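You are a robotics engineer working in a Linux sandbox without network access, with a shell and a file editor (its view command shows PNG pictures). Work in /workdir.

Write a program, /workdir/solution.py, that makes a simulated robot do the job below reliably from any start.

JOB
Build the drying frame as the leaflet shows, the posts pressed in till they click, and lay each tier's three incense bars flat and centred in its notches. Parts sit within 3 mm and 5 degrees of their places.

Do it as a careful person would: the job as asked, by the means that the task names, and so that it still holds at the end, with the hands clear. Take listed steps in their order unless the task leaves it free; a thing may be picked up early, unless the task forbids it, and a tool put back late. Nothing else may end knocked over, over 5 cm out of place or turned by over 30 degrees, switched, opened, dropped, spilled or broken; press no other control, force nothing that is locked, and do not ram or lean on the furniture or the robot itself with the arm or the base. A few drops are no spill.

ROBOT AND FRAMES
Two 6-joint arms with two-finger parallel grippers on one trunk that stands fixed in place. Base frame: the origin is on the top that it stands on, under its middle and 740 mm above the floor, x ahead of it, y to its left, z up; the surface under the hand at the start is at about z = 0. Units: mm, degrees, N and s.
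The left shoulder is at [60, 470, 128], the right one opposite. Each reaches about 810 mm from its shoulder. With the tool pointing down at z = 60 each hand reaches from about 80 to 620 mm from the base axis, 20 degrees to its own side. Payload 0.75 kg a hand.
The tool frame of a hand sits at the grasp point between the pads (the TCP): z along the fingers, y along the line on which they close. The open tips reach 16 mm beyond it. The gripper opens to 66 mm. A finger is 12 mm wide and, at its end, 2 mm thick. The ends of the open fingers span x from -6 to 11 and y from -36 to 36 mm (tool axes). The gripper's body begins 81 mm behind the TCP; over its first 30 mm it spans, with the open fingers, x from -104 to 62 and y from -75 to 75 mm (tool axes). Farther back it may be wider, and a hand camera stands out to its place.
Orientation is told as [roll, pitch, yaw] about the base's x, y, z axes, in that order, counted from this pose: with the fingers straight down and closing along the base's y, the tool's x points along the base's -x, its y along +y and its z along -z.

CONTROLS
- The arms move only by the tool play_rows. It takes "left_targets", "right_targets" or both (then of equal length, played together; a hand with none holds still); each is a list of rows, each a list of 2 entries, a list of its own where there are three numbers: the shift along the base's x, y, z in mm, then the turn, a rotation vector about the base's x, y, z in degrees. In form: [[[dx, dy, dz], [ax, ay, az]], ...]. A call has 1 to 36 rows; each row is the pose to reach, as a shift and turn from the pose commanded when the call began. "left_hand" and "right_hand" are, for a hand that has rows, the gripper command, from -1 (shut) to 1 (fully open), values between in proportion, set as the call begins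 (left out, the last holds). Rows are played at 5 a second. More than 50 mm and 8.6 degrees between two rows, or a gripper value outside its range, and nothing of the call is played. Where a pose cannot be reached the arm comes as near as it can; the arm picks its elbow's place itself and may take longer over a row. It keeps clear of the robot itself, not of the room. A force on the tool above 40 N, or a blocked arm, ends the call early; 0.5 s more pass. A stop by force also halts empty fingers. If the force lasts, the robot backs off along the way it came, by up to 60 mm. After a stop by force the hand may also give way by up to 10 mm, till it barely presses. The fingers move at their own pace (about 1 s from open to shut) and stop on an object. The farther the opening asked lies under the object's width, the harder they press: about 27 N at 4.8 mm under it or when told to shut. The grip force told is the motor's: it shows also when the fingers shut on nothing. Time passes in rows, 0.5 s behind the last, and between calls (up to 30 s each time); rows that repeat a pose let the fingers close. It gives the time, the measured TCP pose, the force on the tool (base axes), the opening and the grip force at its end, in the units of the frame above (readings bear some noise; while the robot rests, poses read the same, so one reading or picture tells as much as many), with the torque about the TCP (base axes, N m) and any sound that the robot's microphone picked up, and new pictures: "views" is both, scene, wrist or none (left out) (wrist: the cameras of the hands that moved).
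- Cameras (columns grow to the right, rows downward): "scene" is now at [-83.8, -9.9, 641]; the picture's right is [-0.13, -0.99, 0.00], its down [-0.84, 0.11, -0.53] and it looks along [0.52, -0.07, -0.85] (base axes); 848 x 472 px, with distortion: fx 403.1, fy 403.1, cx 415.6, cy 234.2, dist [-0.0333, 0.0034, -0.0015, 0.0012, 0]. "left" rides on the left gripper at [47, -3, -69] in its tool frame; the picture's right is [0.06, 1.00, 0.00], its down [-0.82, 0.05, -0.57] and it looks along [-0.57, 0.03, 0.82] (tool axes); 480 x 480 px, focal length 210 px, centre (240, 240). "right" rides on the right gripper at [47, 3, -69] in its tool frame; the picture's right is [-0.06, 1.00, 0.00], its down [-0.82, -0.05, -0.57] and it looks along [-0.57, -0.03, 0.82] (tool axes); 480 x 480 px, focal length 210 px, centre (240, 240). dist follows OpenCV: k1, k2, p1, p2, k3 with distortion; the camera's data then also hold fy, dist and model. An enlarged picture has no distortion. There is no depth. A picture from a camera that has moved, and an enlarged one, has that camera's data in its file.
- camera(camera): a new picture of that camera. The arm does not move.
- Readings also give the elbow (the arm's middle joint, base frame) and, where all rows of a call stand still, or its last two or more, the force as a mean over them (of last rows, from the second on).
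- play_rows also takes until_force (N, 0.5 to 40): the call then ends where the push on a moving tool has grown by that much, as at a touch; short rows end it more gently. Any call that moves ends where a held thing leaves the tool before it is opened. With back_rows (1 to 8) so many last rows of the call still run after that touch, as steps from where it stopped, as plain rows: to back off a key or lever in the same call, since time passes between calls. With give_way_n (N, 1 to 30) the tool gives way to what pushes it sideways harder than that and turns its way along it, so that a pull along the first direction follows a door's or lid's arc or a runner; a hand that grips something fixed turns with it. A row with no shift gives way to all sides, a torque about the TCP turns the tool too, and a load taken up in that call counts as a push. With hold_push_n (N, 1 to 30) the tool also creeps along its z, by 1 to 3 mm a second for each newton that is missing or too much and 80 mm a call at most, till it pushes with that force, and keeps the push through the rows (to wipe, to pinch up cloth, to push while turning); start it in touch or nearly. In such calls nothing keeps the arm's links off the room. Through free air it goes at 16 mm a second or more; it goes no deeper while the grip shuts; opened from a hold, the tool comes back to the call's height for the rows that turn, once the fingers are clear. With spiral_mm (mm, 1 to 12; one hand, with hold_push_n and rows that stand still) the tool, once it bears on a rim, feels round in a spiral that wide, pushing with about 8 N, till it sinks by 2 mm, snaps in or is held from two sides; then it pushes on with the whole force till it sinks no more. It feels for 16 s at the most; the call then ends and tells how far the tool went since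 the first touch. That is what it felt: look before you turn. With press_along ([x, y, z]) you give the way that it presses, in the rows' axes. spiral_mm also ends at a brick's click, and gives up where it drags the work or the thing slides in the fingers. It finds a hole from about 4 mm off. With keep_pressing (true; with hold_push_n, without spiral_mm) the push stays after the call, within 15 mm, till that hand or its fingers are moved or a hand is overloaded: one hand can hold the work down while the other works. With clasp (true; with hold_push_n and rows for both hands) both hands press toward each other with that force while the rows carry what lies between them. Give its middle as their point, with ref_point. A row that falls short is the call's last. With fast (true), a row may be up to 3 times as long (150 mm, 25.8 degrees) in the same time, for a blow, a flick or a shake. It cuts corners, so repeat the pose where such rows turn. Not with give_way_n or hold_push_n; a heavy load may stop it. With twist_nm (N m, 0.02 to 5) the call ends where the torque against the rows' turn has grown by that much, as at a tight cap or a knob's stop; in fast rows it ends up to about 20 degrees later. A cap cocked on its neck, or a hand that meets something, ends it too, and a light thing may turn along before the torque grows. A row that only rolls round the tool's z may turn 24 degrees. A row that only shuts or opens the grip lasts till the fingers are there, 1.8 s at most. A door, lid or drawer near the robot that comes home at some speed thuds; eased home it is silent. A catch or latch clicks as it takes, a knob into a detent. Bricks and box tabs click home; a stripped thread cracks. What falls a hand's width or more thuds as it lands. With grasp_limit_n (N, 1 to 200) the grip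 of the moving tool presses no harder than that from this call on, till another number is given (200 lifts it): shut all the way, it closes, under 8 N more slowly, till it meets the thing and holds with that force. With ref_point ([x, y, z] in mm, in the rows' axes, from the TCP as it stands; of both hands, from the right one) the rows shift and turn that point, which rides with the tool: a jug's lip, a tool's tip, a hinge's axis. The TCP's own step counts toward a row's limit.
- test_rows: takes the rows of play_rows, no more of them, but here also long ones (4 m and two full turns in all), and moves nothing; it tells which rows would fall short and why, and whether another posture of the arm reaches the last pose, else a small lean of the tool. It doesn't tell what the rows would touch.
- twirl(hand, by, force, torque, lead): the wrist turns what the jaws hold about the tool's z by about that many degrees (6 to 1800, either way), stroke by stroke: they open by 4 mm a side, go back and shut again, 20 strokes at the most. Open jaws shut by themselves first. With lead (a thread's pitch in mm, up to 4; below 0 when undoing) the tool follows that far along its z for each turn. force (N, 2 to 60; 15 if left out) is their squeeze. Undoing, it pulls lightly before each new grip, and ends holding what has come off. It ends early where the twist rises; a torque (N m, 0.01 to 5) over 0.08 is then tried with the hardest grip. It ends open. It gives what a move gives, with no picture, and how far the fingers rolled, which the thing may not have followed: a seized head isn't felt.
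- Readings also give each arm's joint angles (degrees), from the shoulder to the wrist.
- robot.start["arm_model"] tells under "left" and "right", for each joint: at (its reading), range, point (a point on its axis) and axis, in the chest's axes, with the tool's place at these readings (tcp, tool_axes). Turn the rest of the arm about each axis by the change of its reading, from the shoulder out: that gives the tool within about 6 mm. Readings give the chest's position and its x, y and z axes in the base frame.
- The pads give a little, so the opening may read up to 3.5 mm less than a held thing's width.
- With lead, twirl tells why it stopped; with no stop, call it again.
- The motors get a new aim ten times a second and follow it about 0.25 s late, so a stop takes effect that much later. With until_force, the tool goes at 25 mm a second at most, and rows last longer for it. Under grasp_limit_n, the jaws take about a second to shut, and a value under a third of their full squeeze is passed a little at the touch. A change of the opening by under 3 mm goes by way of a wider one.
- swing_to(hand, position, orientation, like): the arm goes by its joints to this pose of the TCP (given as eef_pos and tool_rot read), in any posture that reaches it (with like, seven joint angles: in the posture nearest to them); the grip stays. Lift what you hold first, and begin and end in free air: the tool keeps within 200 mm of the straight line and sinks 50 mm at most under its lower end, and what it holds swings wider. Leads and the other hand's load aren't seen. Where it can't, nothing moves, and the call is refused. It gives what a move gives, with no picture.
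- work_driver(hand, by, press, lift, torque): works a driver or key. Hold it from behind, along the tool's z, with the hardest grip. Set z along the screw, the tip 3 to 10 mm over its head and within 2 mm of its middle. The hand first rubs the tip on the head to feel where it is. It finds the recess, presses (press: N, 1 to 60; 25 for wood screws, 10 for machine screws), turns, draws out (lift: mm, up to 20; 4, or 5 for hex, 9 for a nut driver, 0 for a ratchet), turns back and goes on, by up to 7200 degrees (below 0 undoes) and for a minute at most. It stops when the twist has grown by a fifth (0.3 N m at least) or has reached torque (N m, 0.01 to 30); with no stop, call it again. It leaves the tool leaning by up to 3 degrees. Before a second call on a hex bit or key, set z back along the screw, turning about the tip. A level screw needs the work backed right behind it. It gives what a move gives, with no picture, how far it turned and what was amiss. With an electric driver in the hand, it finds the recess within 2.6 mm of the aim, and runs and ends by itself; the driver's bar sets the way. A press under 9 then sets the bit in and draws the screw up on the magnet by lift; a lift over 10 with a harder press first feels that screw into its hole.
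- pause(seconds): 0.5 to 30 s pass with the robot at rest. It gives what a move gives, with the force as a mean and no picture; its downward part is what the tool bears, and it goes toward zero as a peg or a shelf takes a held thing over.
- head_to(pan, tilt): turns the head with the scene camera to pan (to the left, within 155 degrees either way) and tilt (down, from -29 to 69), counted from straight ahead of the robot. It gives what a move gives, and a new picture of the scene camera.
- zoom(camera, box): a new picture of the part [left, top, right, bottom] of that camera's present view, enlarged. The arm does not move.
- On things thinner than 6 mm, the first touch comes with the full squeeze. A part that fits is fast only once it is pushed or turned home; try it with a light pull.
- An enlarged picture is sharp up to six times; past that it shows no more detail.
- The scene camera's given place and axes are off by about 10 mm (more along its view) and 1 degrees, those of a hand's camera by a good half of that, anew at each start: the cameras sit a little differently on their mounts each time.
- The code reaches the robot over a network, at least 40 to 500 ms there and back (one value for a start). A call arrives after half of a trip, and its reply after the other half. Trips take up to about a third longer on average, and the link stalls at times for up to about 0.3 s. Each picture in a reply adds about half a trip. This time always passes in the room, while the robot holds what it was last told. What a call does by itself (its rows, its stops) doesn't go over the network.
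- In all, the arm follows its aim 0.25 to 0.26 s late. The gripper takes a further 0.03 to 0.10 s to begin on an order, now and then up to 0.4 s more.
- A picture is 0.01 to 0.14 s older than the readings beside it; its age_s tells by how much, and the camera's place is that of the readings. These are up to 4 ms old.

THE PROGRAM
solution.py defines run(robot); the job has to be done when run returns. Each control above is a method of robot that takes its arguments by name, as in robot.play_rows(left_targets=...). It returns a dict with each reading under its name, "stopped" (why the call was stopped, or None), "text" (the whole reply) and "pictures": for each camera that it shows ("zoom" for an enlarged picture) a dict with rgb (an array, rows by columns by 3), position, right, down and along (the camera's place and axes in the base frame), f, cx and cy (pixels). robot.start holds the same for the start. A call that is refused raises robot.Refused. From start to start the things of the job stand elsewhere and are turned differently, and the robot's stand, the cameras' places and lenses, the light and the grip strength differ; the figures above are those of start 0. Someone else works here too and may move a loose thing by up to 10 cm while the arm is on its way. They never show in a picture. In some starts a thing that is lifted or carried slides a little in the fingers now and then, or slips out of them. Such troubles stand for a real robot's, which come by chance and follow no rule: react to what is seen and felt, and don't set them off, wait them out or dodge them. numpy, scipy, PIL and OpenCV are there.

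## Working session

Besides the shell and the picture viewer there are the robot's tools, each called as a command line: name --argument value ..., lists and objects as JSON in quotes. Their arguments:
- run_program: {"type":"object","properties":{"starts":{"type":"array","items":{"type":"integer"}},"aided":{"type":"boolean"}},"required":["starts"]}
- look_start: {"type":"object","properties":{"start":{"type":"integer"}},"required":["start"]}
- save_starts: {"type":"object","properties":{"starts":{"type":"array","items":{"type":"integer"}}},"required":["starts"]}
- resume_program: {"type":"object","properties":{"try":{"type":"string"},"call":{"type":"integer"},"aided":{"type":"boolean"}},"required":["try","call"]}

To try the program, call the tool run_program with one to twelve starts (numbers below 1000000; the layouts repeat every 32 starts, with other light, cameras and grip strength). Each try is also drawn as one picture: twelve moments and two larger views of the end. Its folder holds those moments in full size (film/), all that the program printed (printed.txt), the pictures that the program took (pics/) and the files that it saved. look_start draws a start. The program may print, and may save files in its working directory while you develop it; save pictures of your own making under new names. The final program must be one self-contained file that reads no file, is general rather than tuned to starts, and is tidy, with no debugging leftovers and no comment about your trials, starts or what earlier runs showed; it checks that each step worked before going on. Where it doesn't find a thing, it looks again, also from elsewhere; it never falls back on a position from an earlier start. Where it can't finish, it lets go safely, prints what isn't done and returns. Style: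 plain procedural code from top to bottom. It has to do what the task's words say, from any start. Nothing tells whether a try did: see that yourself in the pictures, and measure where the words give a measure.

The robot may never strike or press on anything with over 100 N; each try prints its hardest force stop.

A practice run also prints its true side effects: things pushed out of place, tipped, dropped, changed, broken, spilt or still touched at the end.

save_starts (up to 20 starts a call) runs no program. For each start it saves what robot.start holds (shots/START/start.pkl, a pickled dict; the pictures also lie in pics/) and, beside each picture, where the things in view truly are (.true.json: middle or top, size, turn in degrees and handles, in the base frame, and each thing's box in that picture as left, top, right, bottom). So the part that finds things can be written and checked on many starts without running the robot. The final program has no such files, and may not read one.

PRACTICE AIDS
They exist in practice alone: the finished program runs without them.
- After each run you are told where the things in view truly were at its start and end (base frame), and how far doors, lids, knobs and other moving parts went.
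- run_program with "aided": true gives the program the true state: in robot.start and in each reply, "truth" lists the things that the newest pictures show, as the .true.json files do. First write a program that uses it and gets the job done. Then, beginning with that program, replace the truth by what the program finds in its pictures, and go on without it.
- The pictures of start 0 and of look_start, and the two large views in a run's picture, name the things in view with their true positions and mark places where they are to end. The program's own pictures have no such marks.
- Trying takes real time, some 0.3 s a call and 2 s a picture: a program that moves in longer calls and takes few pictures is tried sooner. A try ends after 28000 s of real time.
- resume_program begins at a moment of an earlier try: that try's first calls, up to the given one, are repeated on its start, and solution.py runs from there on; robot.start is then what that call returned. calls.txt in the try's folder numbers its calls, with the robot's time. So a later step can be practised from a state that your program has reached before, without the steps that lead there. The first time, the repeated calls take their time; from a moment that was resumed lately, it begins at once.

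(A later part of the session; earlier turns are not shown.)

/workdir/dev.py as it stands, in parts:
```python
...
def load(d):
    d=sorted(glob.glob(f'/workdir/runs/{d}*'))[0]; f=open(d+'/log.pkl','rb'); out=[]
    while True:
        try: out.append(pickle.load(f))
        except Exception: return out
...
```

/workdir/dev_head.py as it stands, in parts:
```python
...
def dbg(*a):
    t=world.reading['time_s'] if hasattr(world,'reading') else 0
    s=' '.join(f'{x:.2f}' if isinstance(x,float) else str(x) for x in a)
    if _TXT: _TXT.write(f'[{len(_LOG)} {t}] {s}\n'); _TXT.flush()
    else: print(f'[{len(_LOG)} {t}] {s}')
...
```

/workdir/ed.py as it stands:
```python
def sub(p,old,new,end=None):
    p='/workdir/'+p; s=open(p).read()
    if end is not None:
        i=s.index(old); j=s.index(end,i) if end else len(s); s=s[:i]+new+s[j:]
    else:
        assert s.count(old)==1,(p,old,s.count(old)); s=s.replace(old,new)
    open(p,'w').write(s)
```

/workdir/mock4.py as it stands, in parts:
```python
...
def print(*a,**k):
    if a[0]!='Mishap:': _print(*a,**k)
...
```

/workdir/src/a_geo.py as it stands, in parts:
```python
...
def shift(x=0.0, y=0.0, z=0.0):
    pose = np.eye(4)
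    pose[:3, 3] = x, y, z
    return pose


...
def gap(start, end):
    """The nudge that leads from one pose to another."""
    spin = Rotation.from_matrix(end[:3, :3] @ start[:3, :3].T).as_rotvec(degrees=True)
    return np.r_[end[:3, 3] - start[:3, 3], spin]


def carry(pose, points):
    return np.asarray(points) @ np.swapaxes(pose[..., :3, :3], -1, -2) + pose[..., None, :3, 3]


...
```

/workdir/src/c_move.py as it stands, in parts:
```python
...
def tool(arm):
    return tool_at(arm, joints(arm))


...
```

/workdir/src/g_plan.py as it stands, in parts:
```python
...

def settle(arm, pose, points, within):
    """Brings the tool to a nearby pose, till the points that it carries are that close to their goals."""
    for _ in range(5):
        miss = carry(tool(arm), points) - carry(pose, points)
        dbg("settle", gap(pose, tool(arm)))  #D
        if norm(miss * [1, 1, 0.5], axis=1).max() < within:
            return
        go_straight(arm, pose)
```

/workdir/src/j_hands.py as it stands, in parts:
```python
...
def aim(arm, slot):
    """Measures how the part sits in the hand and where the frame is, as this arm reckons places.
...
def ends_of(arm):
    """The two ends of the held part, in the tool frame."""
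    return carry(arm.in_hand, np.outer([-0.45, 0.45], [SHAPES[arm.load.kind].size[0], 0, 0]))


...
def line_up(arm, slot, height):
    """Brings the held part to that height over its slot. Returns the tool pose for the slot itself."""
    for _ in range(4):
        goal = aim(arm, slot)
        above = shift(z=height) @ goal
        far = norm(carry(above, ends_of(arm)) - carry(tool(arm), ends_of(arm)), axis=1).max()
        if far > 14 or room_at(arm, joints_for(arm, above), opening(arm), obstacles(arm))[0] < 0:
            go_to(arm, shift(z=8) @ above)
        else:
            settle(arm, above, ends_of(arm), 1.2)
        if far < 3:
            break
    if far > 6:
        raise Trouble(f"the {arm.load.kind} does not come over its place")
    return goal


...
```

```bash
cd /workdir && grep -v -E "placed|seat |settle|\] frame|\] load|place post|two views|tied" runs/023_start4/dbg.txt | cut -c1-220; ls runs/023_start4 | tr '\n' ' '
```

```text
[55 159.9] plan post left 2.12 [452.69 318.74  62.91] [ 46.01   0.   -10.96] [-0.71  0.    0.71] 36.00 True [ 63. -60.  52.]
[58 173.3] look post [-0.22 -0.75 -0.06 -0.67  0.58  0.  ] [0.99] [79.] 0.99 0.88
[60 178.7] down [ 0.38 -0.04  0.26]
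[62 181.2] shut 10.80 25.40 [ 0.74 -0.24  0.28 -0.08 -0.02  0.1 ]
[63 183.9] EXP place 1
[63 183.9] MISHAP EXP pretend no click
[67 191.4] find frame 1 [-0.06  0.01  0.    0.    0.    0.  ] [0.99]
[67 191.4] [('holder', [385.0, 307.0], 10), ('post', [316.0, 296.0], 153), ('post', [362.0, 303.0], -106), ('post', [407.0, 311.0], -153), ('rail', [381.0, -190.0], 177), ('rail', [111.0, -180.0], 66), ('rail', [414.0, -
[68 191.4] STOPPED stopped in row 8 (left hand): the held thing left the tool; the commanded pose is now the measured one
[68 191.4] SOUND thud
[68 198.8] MISHAP the post has slipped out
[72 204.4] find frame 1 [0.01 0.   0.   0.   0.   0.  ] [1.]
[77 223.2] [('holder', [384.0, 307.0], 10), ('post', [316.0, 296.0], 153), ('post', [362.0, 303.0], -106), ('post', [407.0, 311.0], -153), ('rail', [381.0, -190.0], 177), ('rail', [111.0, -180.0], 66), ('rail', [414.0, -
[77 223.2] plan post left 23.52 [249.88 363.56   6.  ] [ 19.73   0.   -13.84] [-0.26  0.    0.97] 36.00 False [185. 100.   6.]
[80 243.2] look post [ 1.35 -0.36 -0.04 -0.   -0.03  0.28] [0.99] [98.] 0.99 1.00
[84 251.6] down [ 0.25 -0.88  0.11]
[86 254.1] shut 10.50 25.00 [ 1.2   0.47 -0.02  0.12 -0.17  0.28]
[93 275.6] plan post right 5.08 [185. 100.   6.] [ 39.53   0.   -14.58] [-0.61  0.    0.79] 36.00 True [ 63. -60.  52.]
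[96 286.1] look post [ 1.41 -1.48 -0.15  0.03  0.01 -0.36] [0.97] [98.] 0.97 1.00
[99 293.0] down [-0.15  0.04  0.87]
[101 295.5] shut 10.80 24.40 [-0.69  0.69  1.44  0.36  0.19 -0.08]
[102 298.2] EXP place 2
[105 305.2] aim frame [-0.56 -0.46 -0.99 -0.   -0.01 -0.09] [0.99 0.82] [151.  11.] held [-0.26 -0.03 -0.13 -0.04  0.58 -0.31] [0.8  0.88] [10. 81.]
[109 311.4] aim frame [-0.5  -0.15 -0.89  0.02 -0.01 -0.1 ] [0.99 0.88] [149.   8.] held [-0.14 -0.03  0.01 -0.04 -0.06  0.05] [0.8  0.85] [10. 73.]
[110 315.5] entered [-0.14 -0.89  1.02] [-0.7, 0.1, 0.5]
[111 317.6] seated [ 0.03 -0.54  0.8 ] [-1.0, -0.9, 1.0] False
[112 319.5] press 3 [ 0.12 -0.35 -0.45  0.04 -0.23 -0.01] [0.2, 1.1, 5.3] False
[113 321.3] press 5 [ 0.25 -0.18 -0.6  -0.02 -0.3   0.08] [-0.3, -0.9, 7.9] False
[114 323.2] press 7 [-0.03 -1.23 -0.9  -0.25 -0.24 -0.31] [-0.8, -3.5, 10.1] False
[115 328.0] press 10 [ 0.63  0.29 -3.22 -0.32 -0.14  0.26] [1.4, 2.5, 12.6] False
[116 332.9] press 13 [-0.91  1.64 -8.23 -0.52  0.49  0.32] [1.4, 1.7, 13.6] False
[117 337.8] press 16 [ -3.03   0.89 -13.13  -0.57   0.94   0.16] [1.1, 3.1, 13.3] False
[119 342.7] MISHAP the post does not click with this end down
[123 352.5] find frame 1 [-0.08 -0.08  0.    0.    0.    0.02] [0.99]
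[123 352.5] [('holder', [384.0, 307.0], 10), ('post', [316.0, 296.0], 153), ('post', [362.0, 303.0], -106), ('post', [407.0, 311.0], -153), ('rail', [381.0, -190.0], 177), ('rail', [111.0, -180.0], 66), ('rail', [414.0, 
[129 375.5] plan post left 7.23 [210.   0.   6.] [ 37.97   0.   -14.66] [-0.5   0.    0.87] 36.00 True [ 63. -60.  52.]
[132 383.8] look post [ 1.2  -5.76 -0.13 -0.02 -0.01  0.09] [0.82] [98.] 0.82 1.00
[137 394.1] down [-0.3   0.73 -0.06]
[139 396.6] shut 10.80 25.30 [ 0.13 -0.31  0.38 -0.1  -0.07 -0.14]
[140 399.3] EXP place 3
[144 409.1] aim frame [-0.76  0.33  0.25  0.03 -0.01  0.1 ] [0.97 0.77] [193.  26.] held [-4.81  0.08 -0.34 -0.09  0.24  0.11] [0.93 0.87] [85. 76.]
[147 416.5] entered [-0.27  0.61  1.02] [-0.4, -0.1, 0.4]
[148 418.7] seated [-0.18  0.48  2.97] [-1.4, 1.4, -0.3] False
[149 418.7] SOUND snap
[149 420.5] press 3 [ 0.04  0.57  0.41 -0.22 -0.18 -0.44] [1.0, -1.5, 5.8] True
[155 432.9] plan post left 0.80 [407.02 310.96  62.93] [48.64  0.   -9.03] [-0.87  0.    0.5 ] 36.00 True [-63. -60.  52.]
[158 447.9] look post [-0.61 -0.48 -0.02  0.05 -0.05  0.  ] [1.] [28.] 1.00 0.88
[160 453.2] down [-0.3   0.16 -0.62]
[162 455.8] shut 10.70 24.60 [ 0.9   0.2   0.17 -0.08 -0.55  0.31]
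[163 458.4] EXP place 4
[166 464.3] aim frame [-0.65  0.53  0.    0.03 -0.    0.08] [0.91 0.93] [128. 192.] held [ 0.2   0.06  0.32 -0.    0.65  0.63] [0.76 0.7 ] [50. 27.]
[169 468.9] aim frame [-0.48  0.71  0.04  0.07  0.02  0.13] [0.94 0.93] [124. 193.] held [-0.04 -0.03  0.06 -0.01  0.17  0.09] [0.79 0.67] [53. 27.]
[172 473.5] aim frame [-0.74  0.4   0.29  0.03 -0.    0.1 ] [0.97 0.93] [124. 193.] held [-0.15  0.02 -0.01  0.01 -0.03 -0.  ] [0.81 0.79] [54. 28.]
[175 477.6] aim frame [-0.36  0.25  0.15  0.02 -0.02  0.09] [0.92 0.92] [126. 192.] held [-0.02 -0.01  0.01  0.01  0.07  0.01] [0.69 0.68] [54. 28.]
[178 484.4] MISHAP the post does not come over its place
[183 497.3] find frame 1 [-0.08 -0.13  0.    0.    0.   -0.03] [0.96]
[183 497.3] [('holder', [384.0, 307.0], 10), ('post', [316.0, 296.0], 153), ('post', [362.0, 303.0], -106), ('rail', [381.0, -190.0], 177), ('rail', [111.0, -180.0], 66), ('rail', [414.0, -279.0], 8), ('rail', [414.0, 14
[184 497.3] EXP place 5
[188 512.8] aim frame [-0.69  0.73 -0.31  0.07 -0.14  0.13] [0.88 0.94] [125. 179.] held [-0.34  0.06 -0.12  0.02  0.01 -0.07] [0.65 0.8 ] [55. 20.]
[195 523.5] aim frame [-0.59  0.61  0.01  0.01 -0.08  0.11] [0.78 0.91] [126. 167.] held [-0.03  0.    0.02  0.01 -0.01  0.07] [0.73 0.81] [52. 21.]
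[202 534.5] aim frame [-0.59  0.46 -0.09  0.02 -0.09  0.11] [0.83 0.94] [128. 171.] held [-0.07  0.01  0.    0.02  0.09 -0.01] [0.61 0.85] [54. 20.]
[203 539.2] entered [ 1.13 -0.9   3.54] [0.5, -0.7, 1.1]
[204 539.2] SOUND snap
[204 544.1] sway 4 [-1.79  1.06 -2.07  1.03  0.47 -0.01] [-0.8, 0.1, 1.9]
[204 544.1] seated [ 1.13 -0.9   3.54] [-0.8, 0.1, 1.9] True
[211 561.0] plan post left 0.52 [361.55 303.33  62.97] [49.75  0.   -7.83] [-0.92  0.    0.38] 36.00 True [63. 60. 52.]
[214 575.8] look post [-0.23  0.05 -0.01 -0.03  0.01  0.  ] [0.85] [26.] 0.85 0.88
[216 581.1] down [ 2.07 -0.44  1.81]
[218 583.6] shut 10.70 25.20 [ 2.25 -0.7   1.76 -0.1  -0.31  0.09]
[219 586.4] EXP place 6
[223 599.5] aim frame [-0.25 -0.1   0.6  -0.09 -0.27  0.1 ] [0.94 0.95] [344. 201.] held [ 0.73  0.18 -0.05 -0.18  0.44  0.03] [0.81 0.85] [79. 40.]
[228 607.9] aim frame [-0.19 -0.32  0.81 -0.07 -0.28  0.12] [0.92 0.94] [345. 183.] held [ 0.46  0.03  0.06 -0.26  0.02 -0.16] [0.83 1.  ] [77. 38.]
[229 612.5] entered [ 0.52 -1.08  3.33] [1.3, -1.6, 1.3]
[230 612.5] SOUND snap
[230 614.5] seated [ 0.16 -0.27  1.17] [0.9, 0.2, 2.3] True
[236 627.2] plan post left 0.44 [316.16 295.52  62.99] [50.69  0.   -6.49] [-0.97  0.    0.26] 36.00 True [-63.  60.  52.]
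[239 641.0] look post [ 0.77  0.17  0.05  0.23 -0.56  0.  ] [0.94] [53.] 0.94 0.88
[243 649.5] down [ 0.65 -0.1  -0.01]
[245 652.4] shut 10.50 25.10 [ 1.06 -0.74 -0.04 -0.29 -0.3   0.11]
[246 655.1] EXP place 7
[247 655.1] STOPPED stopped in row 11 (left hand): the held thing left the tool; the commanded pose is now the measured one
[247 662.3] MISHAP the post has slipped out
[251 671.9] find frame 1 [-0.11 -0.09  0.    0.    0.   -0.01] [0.97]
[256 696.4] [('holder', [384.0, 307.0], 10), ('rail', [381.0, -190.0], 177), ('rail', [111.0, -180.0], 66), ('rail', [414.0, -279.0], 8), ('rail', [414.0, 149.0], 0), ('rail', [422.0, 104.0], 0), ('rail', [420.0, 204.0],
[257 696.4] MISHAP there is no way to bring a post to its place
[258 696.4] find frame 1 [-0.1  -0.12  0.    0.    0.   -0.02] [0.96]
[258 696.4] [('holder', [384.0, 307.0], 10), ('rail', [381.0, -190.0], 177), ('rail', [111.0, -180.0], 66), ('rail', [414.0, -279.0], 8), ('rail', [414.0, 149.0], 0), ('rail', [422.0, 104.0], 0), ('rail', [420.0, 204.0],
[259 696.4] MISHAP there is no way to bring a post to its place
[260 696.4] find frame 1 [-0.1  -0.13  0.    0.    0.   -0.01] [0.96]
[260 696.4] [('holder', [384.0, 307.0], 10), ('rail', [381.0, -190.0], 177), ('rail', [111.0, -180.0], 66), ('rail', [414.0, -279.0], 8), ('rail', [414.0, 149.0], 0), ('rail', [422.0, 104.0], 0), ('rail', [420.0, 204.0],
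[261 696.4] plan post left 28.45 [337.11 183.25   6.  ] [10.04  0.   12.19] [-0.13  0.   -0.99] 20.00 True [-63.  60.  52.]
[264 739.0] look post [ 0.2   0.27 -0.07 -0.02 -0.   -0.33] [0.85] [75.] 0.85 0.88
[270 751.4] down [ 0.56 -0.01  2.51]
[272 753.7] shut 10.60 24.50 [ 1.32 -1.98  2.6  -0.26 -0.46  0.18]
[273 756.3] EXP place 8
[277 766.0] aim frame [-0.35  0.66  0.74 -0.06 -0.33  0.  ] [0.9  0.93] [316. 212.] held [0.48 0.19 0.13 0.09 0.04 0.2 ] [1.   0.79] [36. 81.]
[283 776.2] aim frame [-0.78  0.8   1.01 -0.08 -0.13 -0.03] [0.9  0.92] [317. 224.] held [ 0.38 -0.04  0.38  0.03  0.54  0.07] [1.   0.75] [42. 81.]
[288 787.7] entered [0.59 0.19 2.6 ] [0.1, 2.5, 0.7]
[289 789.8] seated [0.57 0.26 1.12] [-1.4, 1.6, 0.2] False
[290 791.7] press 3 [ 1.15  0.65 -0.96 -0.18  0.5   0.31] [0.6, -0.1, 5.0] False
[291 793.5] press 5 [ 0.97  1.13 -1.05 -0.02  0.33  0.35] [0.7, 0.6, 7.3] False
[292 795.4] press 7 [ 0.81  0.82 -1.24  0.32  0.32  0.15] [1.0, -0.2, 10.5] False
[293 800.3] press 10 [ 2.53  0.61 -2.37  0.3   0.27  0.38] [1.0, -2.1, 12.5] False
[294 805.1] press 13 [ 1.94  0.95 -6.29  0.6   0.64  0.29] [0.7, -3.8, 12.5] False
[295 810.0] press 16 [  0.07   0.49 -10.52   0.57   1.14  -0.01] [-0.1, -2.3, 13.0] False
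[297 814.7] MISHAP the post does not click with this end down
[301 823.4] find frame 1 [-0.1  -0.05  0.    0.    0.   -0.05] [0.95]
[301 823.4] [('holder', [384.0, 307.0], 10), ('rail', [381.0, -190.0], 177), ('rail', [111.0, -180.0], 66), ('rail', [414.0, -279.0], 8), ('rail', [420.0, 147.0], 1), ('rail', [422.0, 104.0], 0), ('rail', [420.0, 204.0],
[309 848.9] plan post right 7.81 [210.   0.   6.] [ 36.36   0.   -14.41] [-0.38  0.    0.92] 26.00 True [-63.  60.  52.]
[312 858.6] look post [ 1.88  7.89 -0.03  0.04  0.   -1.27] [1.] [97.] 1.00 1.00
[314 861.9] look post [-0.11 -0.03 -0.08  0.07 -0.   -0.04] [1.] [97.] 1.00 1.00
[316 867.1] down [ 0.47  0.58 -0.24]
[318 869.6] shut 10.50 25.00 [ 0.48  0.81 -0.04  0.11  0.07  0.01]
[319 872.2] EXP place 9
[322 879.6] aim frame [-0.45 -0.68  0.29  0.   -0.08  0.12] [0.86 0.88] [304. 311.] held [-0.63 -0.09 -0.19 -0.03 -0.09 -0.06] [0.92 0.96] [36. 83.]
[325 884.5] aim frame [-0.6  -0.93 -0.01 -0.03 -0.08  0.06] [0.84 0.9 ] [307. 314.] held [ 0.1  -0.03 -0.16  0.01  0.    0.01] [0.92 0.88] [36. 83.]
[326 889.1] entered [ 0.09 -0.28 -1.43] [0.1, 0.2, -0.8]
[327 891.0] seated [ 0.11 -0.24  1.5 ] [-0.2, -1.0, 1.7] False
[328 891.0] SOUND snap
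[328 892.9] press 3 [ 0.2   0.08 -0.79 -0.21 -0.14 -0.08] [-0.5, -2.0, 5.6] True
[333 907.8] real 905.14 cpu 154.76
calls.txt dbg.txt film film.png log.pkl pics printed.txt solution.py v0058_look0.jpg v0077_two6_0.jpg v0077_two6_1.jpg v0077_two97_0.jpg v0077_two97_1.jpg v0077_two98_0.jpg v0077_two98_1.jpg v0080_look0.jpg v0096_look0.jpg v0105_aim0.jpg v0105_aim1.jpg v0109_aim0.jpg v0109_aim1.jpg v0132_look0.jpg v0144_aim0.jpg v0144_aim1.jpg v0155_placed0.jpg v0158_look0.jpg v0166_aim0.jpg v0166_aim1.jpg v0169_aim0.jpg v0169_aim1.jpg v0172_aim0.jpg v0172_aim1.jpg v0175_aim0.jpg v0175_aim1.jpg v0184_placed0.jpg v0188_aim0.jpg v0188_aim1.jpg v0195_aim0.jpg v0195_aim1.jpg v0202_aim0.jpg v0202_aim1.jpg v0211_placed0.jpg v0214_look0.jpg v0223_aim0.jpg v0223_aim1.jpg v0228_aim0.jpg v0228_aim1.jpg v0236_placed0.jpg v0239_look0.jpg v0256_two103_0.jpg v0256_two103_1.jpg v0256_two104_0.jpg v0256_two104_1.jpg v0256_two72_0.jpg v0256_two72_1.jpg v0256_two85_0.jpg v0256_two85_1.jpg v0257_placed0.jpg v0259_placed0.jpg v0261_placed0.jpg v0264_look0.jpg v0277_aim0.jpg v0277_aim1.jpg v0283_aim0.jpg v0283_aim1.jpg v0302_placed0.jpg v0309_placed0.jpg v0312_look0.jpg v0314_look0.jpg v0322_aim0.jpg v0322_aim1.jpg v0325_aim0.jpg v0325_aim1.jpg w0055.pkl w0067.pkl w0077.pkl w0093.pkl w0123.pkl w0129.pkl w0154.pkl w0183.pkl w0210.pkl w0235.pkl w0256.pkl w0258.pkl w0260.pkl w0301.pkl w0308.pkl 
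```

View /workdir/runs/023_start4/film.png

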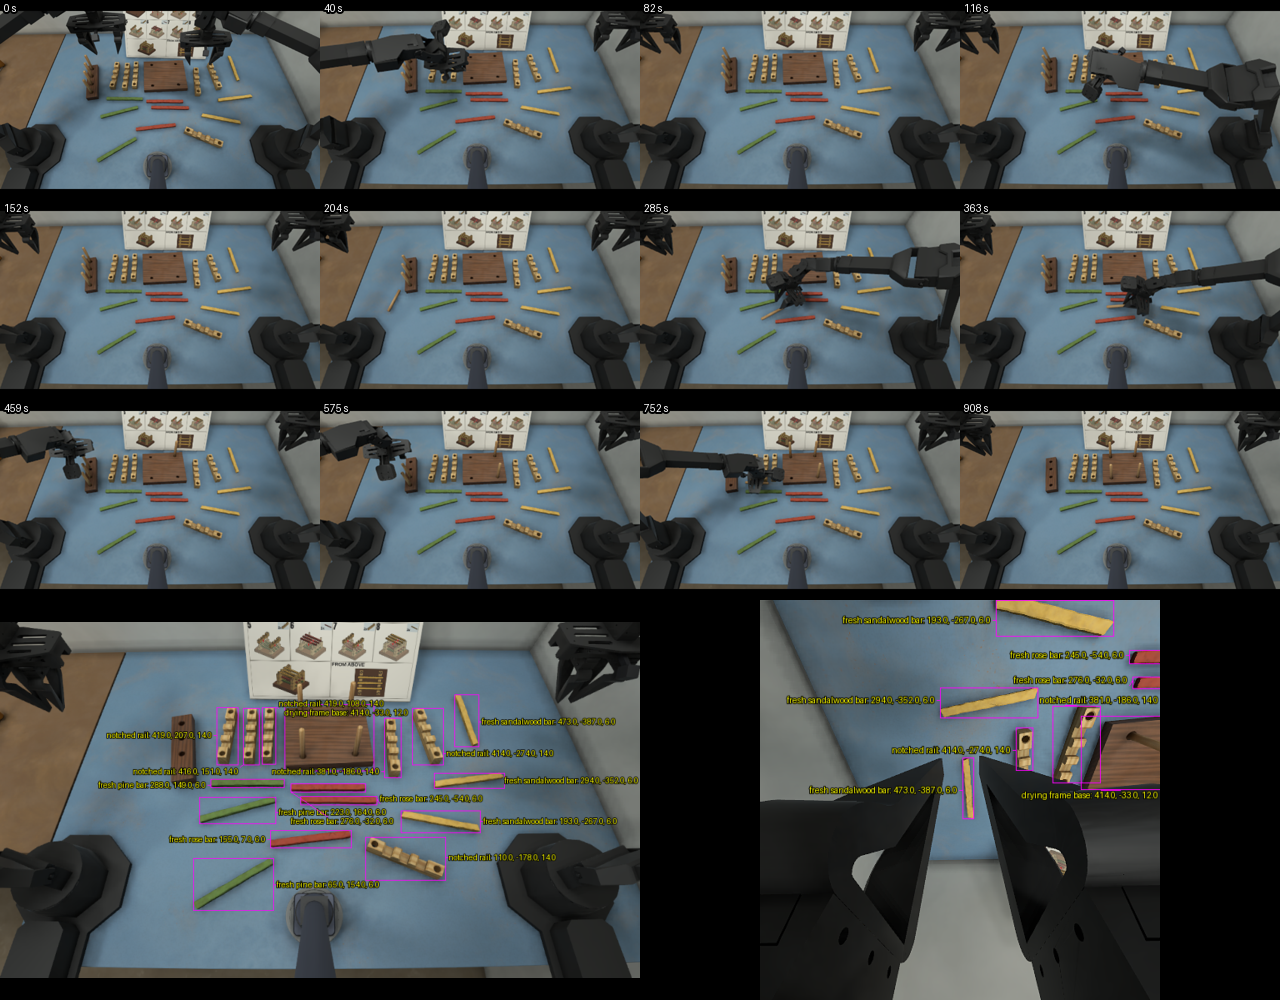

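```bash
cd /workdir && awk -F'[][ ]' '$2>=160 && $2<=204' runs/023_start4/dbg.txt | grep -v -E "placed|seat |\] load" | cut -c1-200; cat rp.py; cat dev.py
```

```text
[160 453.2] down [-0.3   0.16 -0.62]
[162 455.8] shut 10.70 24.60 [ 0.9   0.2   0.17 -0.08 -0.55  0.31]
[163 458.4] EXP place 4
[166 464.3] frame [-0.01  0.01  0.    0.    0.    0.02] [0.91]
[166 464.3] aim frame [-0.65  0.53  0.    0.03 -0.    0.08] [0.91 0.93] [128. 192.] held [ 0.2   0.06  0.32 -0.    0.65  0.63] [0.76 0.7 ] [50. 27.]
[169 468.9] frame [-0.01  0.    0.    0.    0.   -0.  ] [0.94]
[169 468.9] aim frame [-0.48  0.71  0.04  0.07  0.02  0.13] [0.94 0.93] [124. 193.] held [-0.04 -0.03  0.06 -0.01  0.17  0.09] [0.79 0.67] [53. 27.]
[172 473.5] frame [0.01 0.01 0.   0.   0.   0.01] [0.97]
[172 473.5] aim frame [-0.74  0.4   0.29  0.03 -0.    0.1 ] [0.97 0.93] [124. 193.] held [-0.15  0.02 -0.01  0.01 -0.03 -0.  ] [0.81 0.79] [54. 28.]
[175 477.6] frame [-0.   -0.01  0.    0.    0.   -0.01] [0.92]
[175 477.6] aim frame [-0.36  0.25  0.15  0.02 -0.02  0.09] [0.92 0.92] [126. 192.] held [-0.02 -0.01  0.01  0.01  0.07  0.01] [0.69 0.68] [54. 28.]
[175 477.6] settle [-0.18 -0.13 12.09 -0.72 -0.42  0.13]
[176 481.0] settle [-1.22  0.2  -1.8   0.07  0.1  -0.02]
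[177 482.7] settle [-0.93  0.04 -1.52  0.12  0.2  -0.06]
[178 484.4] settle [ 0.4  -0.28 -0.31 -0.06 -0.1   0.1 ]
[178 484.4] MISHAP the post does not come over its place
[183 497.3] find frame 1 [-0.08 -0.13  0.    0.    0.   -0.03] [0.96]
[183 497.3] [('holder', [384.0, 307.0], 10), ('post', [316.0, 296.0], 153), ('post', [362.0, 303.0], -106), ('rail', [381.0, -190.0], 177), ('rail', [111.0, -180.0], 66), ('rail', [414.0, -279.0], 8),
[184 497.3] frame [0.08 0.1  0.   0.   0.   0.02] [0.96]
[184 497.3] EXP place 5
[188 512.8] frame [0.01 0.02 0.   0.   0.   0.01] [0.88]
[188 512.8] aim frame [-0.69  0.73 -0.31  0.07 -0.14  0.13] [0.88 0.94] [125. 179.] held [-0.34  0.06 -0.12  0.02  0.01 -0.07] [0.65 0.8 ] [55. 20.]
[188 512.8] settle [ 0.65  1.33  5.02  0.13  0.24 -0.18]
[189 516.0] settle [-0.05  0.93  0.6   0.17  0.05  0.01]
[190 517.6] settle [0.   1.11 0.61 0.2  0.03 0.15]
[191 519.3] settle [ 0.14 -1.31 -2.08 -0.2   0.01 -0.18]
[192 521.0] settle [-0.3  -0.36 -2.81  0.21 -0.07 -0.11]
[195 523.5] frame [0.01 0.   0.   0.   0.   0.  ] [0.78]
[195 523.5] aim frame [-0.59  0.61  0.01  0.01 -0.08  0.11] [0.78 0.91] [126. 167.] held [-0.03  0.    0.02  0.01 -0.01  0.07] [0.73 0.81] [52. 21.]
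[195 523.5] settle [-0.4  -0.92 -2.89  0.06 -0.07 -0.23]
[196 526.8] settle [-0.63 -0.48 -3.09  0.13 -0.03 -0.09]
[197 528.6] settle [-1.3  -0.67 -0.18  0.08  0.22 -0.16]
[198 530.3] settle [-0.73  0.07 -1.28  0.16  0.23  0.06]
[199 532.0] settle [ 0.39  0.74 -0.81  0.36 -0.07  0.07]
[202 534.5] frame [-0.01 -0.    0.    0.    0.   -0.01] [0.83]
[202 534.5] aim frame [-0.59  0.46 -0.09  0.02 -0.09  0.11] [0.83 0.94] [128. 171.] held [-0.07  0.01  0.    0.02  0.09 -0.01] [0.61 0.85] [54. 20.]
[202 534.5] settle [-0.65 -0.13  0.34 -0.08  0.24  0.12]
[203 539.2] entered [ 1.13 -0.9   3.54] [0.5, -0.7, 1.1]
[204 539.2] SOUND snap
[204 544.1] sway 4 [-1.79  1.06 -2.07  1.03  0.47 -0.01] [-0.8, 0.1, 1.9]
[204 544.1] seated [ 1.13 -0.9   3.54] [-0.8, 0.1, 1.9] True
exec(open('/workdir/dev.py').read())
import os,re
class Fake:
    Refused=Exception
    def __init__(s,L,i): s.L=L; s.i=i
    def __getattr__(s,n):
        def call(**k):
            s.i+=1; assert s.L[s.i][0]==n,(s.L[s.i][0],n,s.i); return unpack(s.L[s.i][2])
        return call
_cache={}
def at(run,call):
    """world as of the last checkpoint before this call; robot replays from call+1"""
    d=sorted(glob.glob(f'/workdir/runs/{run}*'))[0]
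    if run not in _cache: _cache[run]=load(run)
    L=_cache[run]; w=[f for f in sorted(glob.glob(d+'/w*.pkl')) if int(f[-8:-4])<=call][-1]
    world.__dict__.update(pickle.load(open(w,'rb'))); world.robot=Fake(L,call)
    world.reading=[r for n,k,r in L[:call+1] if 'left_eef_pos' in r][-1]
    return L
def lines(run,pat):
    d=sorted(glob.glob(f'/workdir/runs/{run}*'))[0]
    return [(int(l[1:].split()[0]),l.split('] ',1)[1].strip()) for l in open(d+'/dbg.txt') if l[0]=='[' and re.search(pat,l)]
def view_at(run,call):
    L=at(run,call); n,k,r=L[call]; r=unpack(r); c,p=list(r['pictures'].items())[0]
    if c=='zoom': return make_view('scene',p,told_pose(p)@world.scene_error,np.zeros(6)),None
    arm=[a for a in world.arms if a.name==c][0]
    return make_view(c,p,tool(arm)@arm.mount,np.zeros(6)),arm
import pickle,glob,sys,json
OFFLINE=True
exec(''.join(open(f).read() for f in sorted(glob.glob('/workdir/src/*.py')))+open('/workdir/dev_head.py').read())
from PIL import Image
def load(d):
    d=sorted(glob.glob(f'/workdir/runs/{d}*'))[0]; f=open(d+'/log.pkl','rb'); out=[]
    while True:
        try: out.append(pickle.load(f))
        except Exception: return out
def unpack(r):
    r=dict(r); r['pictures']={c:dict(p,rgb=cv2.imdecode(np.frombuffer(p['rgb'],np.uint8),1)) for c,p in r.get('pictures',{}).items()}; return r
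def sheet(ims,cols,fn='/workdir/tmp/a.png',scale=1):
    ims=[Image.fromarray(i) if isinstance(i,np.ndarray) else i for i in ims]
    w=int(max(i.size[0] for i in ims)*scale);h=int(max(i.size[1] for i in ims)*scale)
    S=Image.new('RGB',(w*cols,h*((len(ims)+cols-1)//cols)))
    for i,im in enumerate(ims): S.paste(im.resize((int(im.size[0]*scale),int(im.size[1]*scale)),Image.LANCZOS),((i%cols)*w,(i//cols)*h))
    S.save(fn)
```

```bash
cd /workdir && cat > t54.py <<'EOF'
exec(open('rp.py').read())
L=load('023_start4')
for i,(n,k,r) in enumerate(L):
    if r.get('stopped'):
        for j in range(i-3,i+1):
            n,k,r=L[j]
            print(j,n,{a:(len(b) if isinstance(b,list) else b) for a,b in k.items()},r.get('time_s'),r.get('left_eef_pos'),r.get('left_tool_rot'),r.get('left_width'),r.get('left_force'),r.get('heard'))
        print(np.array(k['left_targets']).reshape(-1,6)[:14].round(1)); print(r['text'][:600])
EOF
python3 t54.py; grep -l "left the tool" runs/*/dbg.txt; grep -H "left the tool" runs/*/dbg.txt | cut -c1-120
```

```text
11 play_rows {'left_targets': 5} 186.4 [452.9, 333.0, 135.8] [0.0, 46.2, 67.8] 10.8 [0.1, -1.1, -0.6] None
12 play_rows {'left_targets': 21} 191.4 [285.4, 404.5, 272.7] [0.9, 1.5, -1.7] 10.8 [-0.4, -0.1, 1.2] None
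13 zoom {'camera': 'scene', 'box': 4} None None None None None None
14 play_rows {'left_targets': 25} 198.8 [297.4, 301.2, 223.7] [-14.5, -3.8, -31.2] 0.1 [0.4, 0.0, -0.2] thud
[[   2.1   -9.4   -6.8   -1.1    0.6   -3.1]
 [   6.2  -26.6  -14.8   -3.9    0.5   -8.5]
 [   9.4  -44.5  -22.6   -6.7    0.2  -13.9]
 [  11.7  -63.1  -30.4   -9.6   -0.1  -19.2]
 [  12.9  -82.3  -38.1  -12.6   -0.6  -24.4]
 [  13.2 -102.2  -45.7  -15.7   -1.2  -29.5]
 [  12.4 -122.6  -53.2  -18.9   -2.   -34.6]
 [  10.7 -143.6  -60.8  -22.2   -3.   -39.6]
 [   7.8 -165.2  -68.4  -25.6   -4.3  -44.5]
 [   3.9 -187.5  -76.3  -29.    -5.8  -49.3]
 [  -1.1 -210.3  -84.6  -32.4   -7.7  -53.9]
 [  -7.2 -233.7  -93.6  -35.8  -10.   -58.4]
 [ -14.6 -257.8 -103.9  -39.   -12.8  -62.8]
 [ -23.5 -282.5 -116.4  -41.9  -16.1  -67.1]]
time_s: 198.8
left_eef_pos: [297.4, 301.2, 223.7]
left_tool_rot: [-14.5, -3.8, -31.2]
left_force: [0.4, 0.0, -0.2]
left_wrist_torque: [-0.03, 0.01, 0.02]
left_width: 0.1
left_finger_force: 19.5
left_joint angles: [25.3, -15.0, 0.0, 108.2, 14.9, 84.8, -7.5]
left_elbow: [43.4, 477.9, 434.1]
right_eef_pos: [291.6, -392.2, 276.0]
right_tool_rot: [2.2, -1.5, 2.6]
right_force: [0.4, -0.2, -0.1]
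right_wrist_torque: [0.03, 0.03, -0.01]
right_width: 66.0
right_finger_force: 0.1
right_joint angles: [17.1, -22.3, 0.0, 103.2, 1.8, 97.2, 14.6]
right_elbow: [5.3, -489.1, 426.0]
left joints allow a turn abou
190 play_rows {'left_targets': 1, 'left_hand': -1.0, 'grasp_limit_n': 200} 651.1 [308.3, 302.0, 110.2] [-2.1, 15.2, -172.3] 10.5 [0.1, -0.1, -0.5] None
191 play_rows {'left_targets': 3} 652.4 [308.3, 301.9, 110.3] [-2.1, 15.2, -172.2] 10.5 [-0.1, -0.4, -0.2] None
192 play_rows {'left_targets': 10} 655.1 [310.4, 299.8, 140.6] [-1.7, 15.4, -172.2] 10.5 [0.6, -1.1, 0.0] None
193 play_rows {'left_targets': 25} 662.3 [260.5, 142.8, 139.8] [30.4, -11.2, -153.0] 0.1 [0.4, -0.2, -1.6] None
[[   0.7  -17.1   14.4   -4.2   -0.6    0.3]
 [  -3.6  -39.3    9.6   -9.6    0.8    1.4]
 [  -8.   -60.6   10.5  -15.3    1.8    2.8]
 [ -12.1  -81.3   13.   -21.     2.9    4.5]
 [ -15.7 -101.    17.1  -26.6    4.     6.4]
 [ -18.8 -119.6   22.5  -32.     5.1    8.6]
 [ -30.3 -132.5   13.4  -35.3    8.7   11.5]
 [ -41.7 -148.5    7.1  -38.3   13.    14.5]
 [ -52.4 -163.6    1.5  -41.1   17.1   17.9]
 [ -62.2 -177.7   -3.6  -43.7   21.2   21.6]
 [ -70.9 -190.8   -8.4  -46.    25.    25.7]
 [ -78.5 -202.9  -13.3  -48.1   28.7   30.1]
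 [ -85.  -214.   -18.3  -49.9   32.1   34.8]
 [ -90.4 -223.9  -23.8  -51.3   35.3   39.8]]
time_s: 662.3
left_eef_pos: [260.5, 142.8, 139.8]
left_tool_rot: [30.4, -11.2, -153.0]
left_force: [0.4, -0.2, -1.6]
left_wrist_torque: [0.02, -0.04, -0.05]
left_width: 0.1
left_finger_force: 19.0
left_joint angles: [50.3, -8.3, 0.0, 122.8, 25.3, 39.9, -115.6]
left_elbow: [71.9, 457.7, 432.9]
right_eef_pos: [292.2, -391.9, 275.5]
right_tool_rot: [2.5, -1.5, 3.3]
right_force: [-0.4, -0.1, -0.2]
right_wrist_torque: [0.01, 0.01, 0.0]
right_width: 19.7
right_finger_force: 0.1
right_joint angles: [16.9, -22.3, 0.0, 103.3, 2.1, 96.9, 13.9]
right_elbow: [2.2, -485.3, 426.8]
left joints allow a turn a
runs/017_start4/dbg.txt
runs/019_start2/dbg.txt
runs/020_start1/dbg.txt
runs/021_start6/dbg.txt
runs/023_start4/dbg.txt
runs/017_start4/dbg.txt:[90 249.4] STOPPED stopped in row 10 (left hand): the held thing left the tool; the commanded po
runs/019_start2/dbg.txt:[337 973.7] STOPPED stopped in row 11 (right hand): the held thing left the tool; the commanded 
runs/020_start1/dbg.txt:[242 630.1] STOPPED stopped in row 11 (right hand): the held thing left the tool; the commanded 
runs/021_start6/dbg.txt:[326 1011.8] STOPPED stopped in row 10 (left hand): the held thing left the tool; the commanded 
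runs/023_start4/dbg.txt:[68 191.4] STOPPED stopped in row 8 (left hand): the held thing left the tool; the commanded pos
runs/023_start4/dbg.txt:[247 655.1] STOPPED stopped in row 11 (left hand): the held thing left the tool; the commanded p
```

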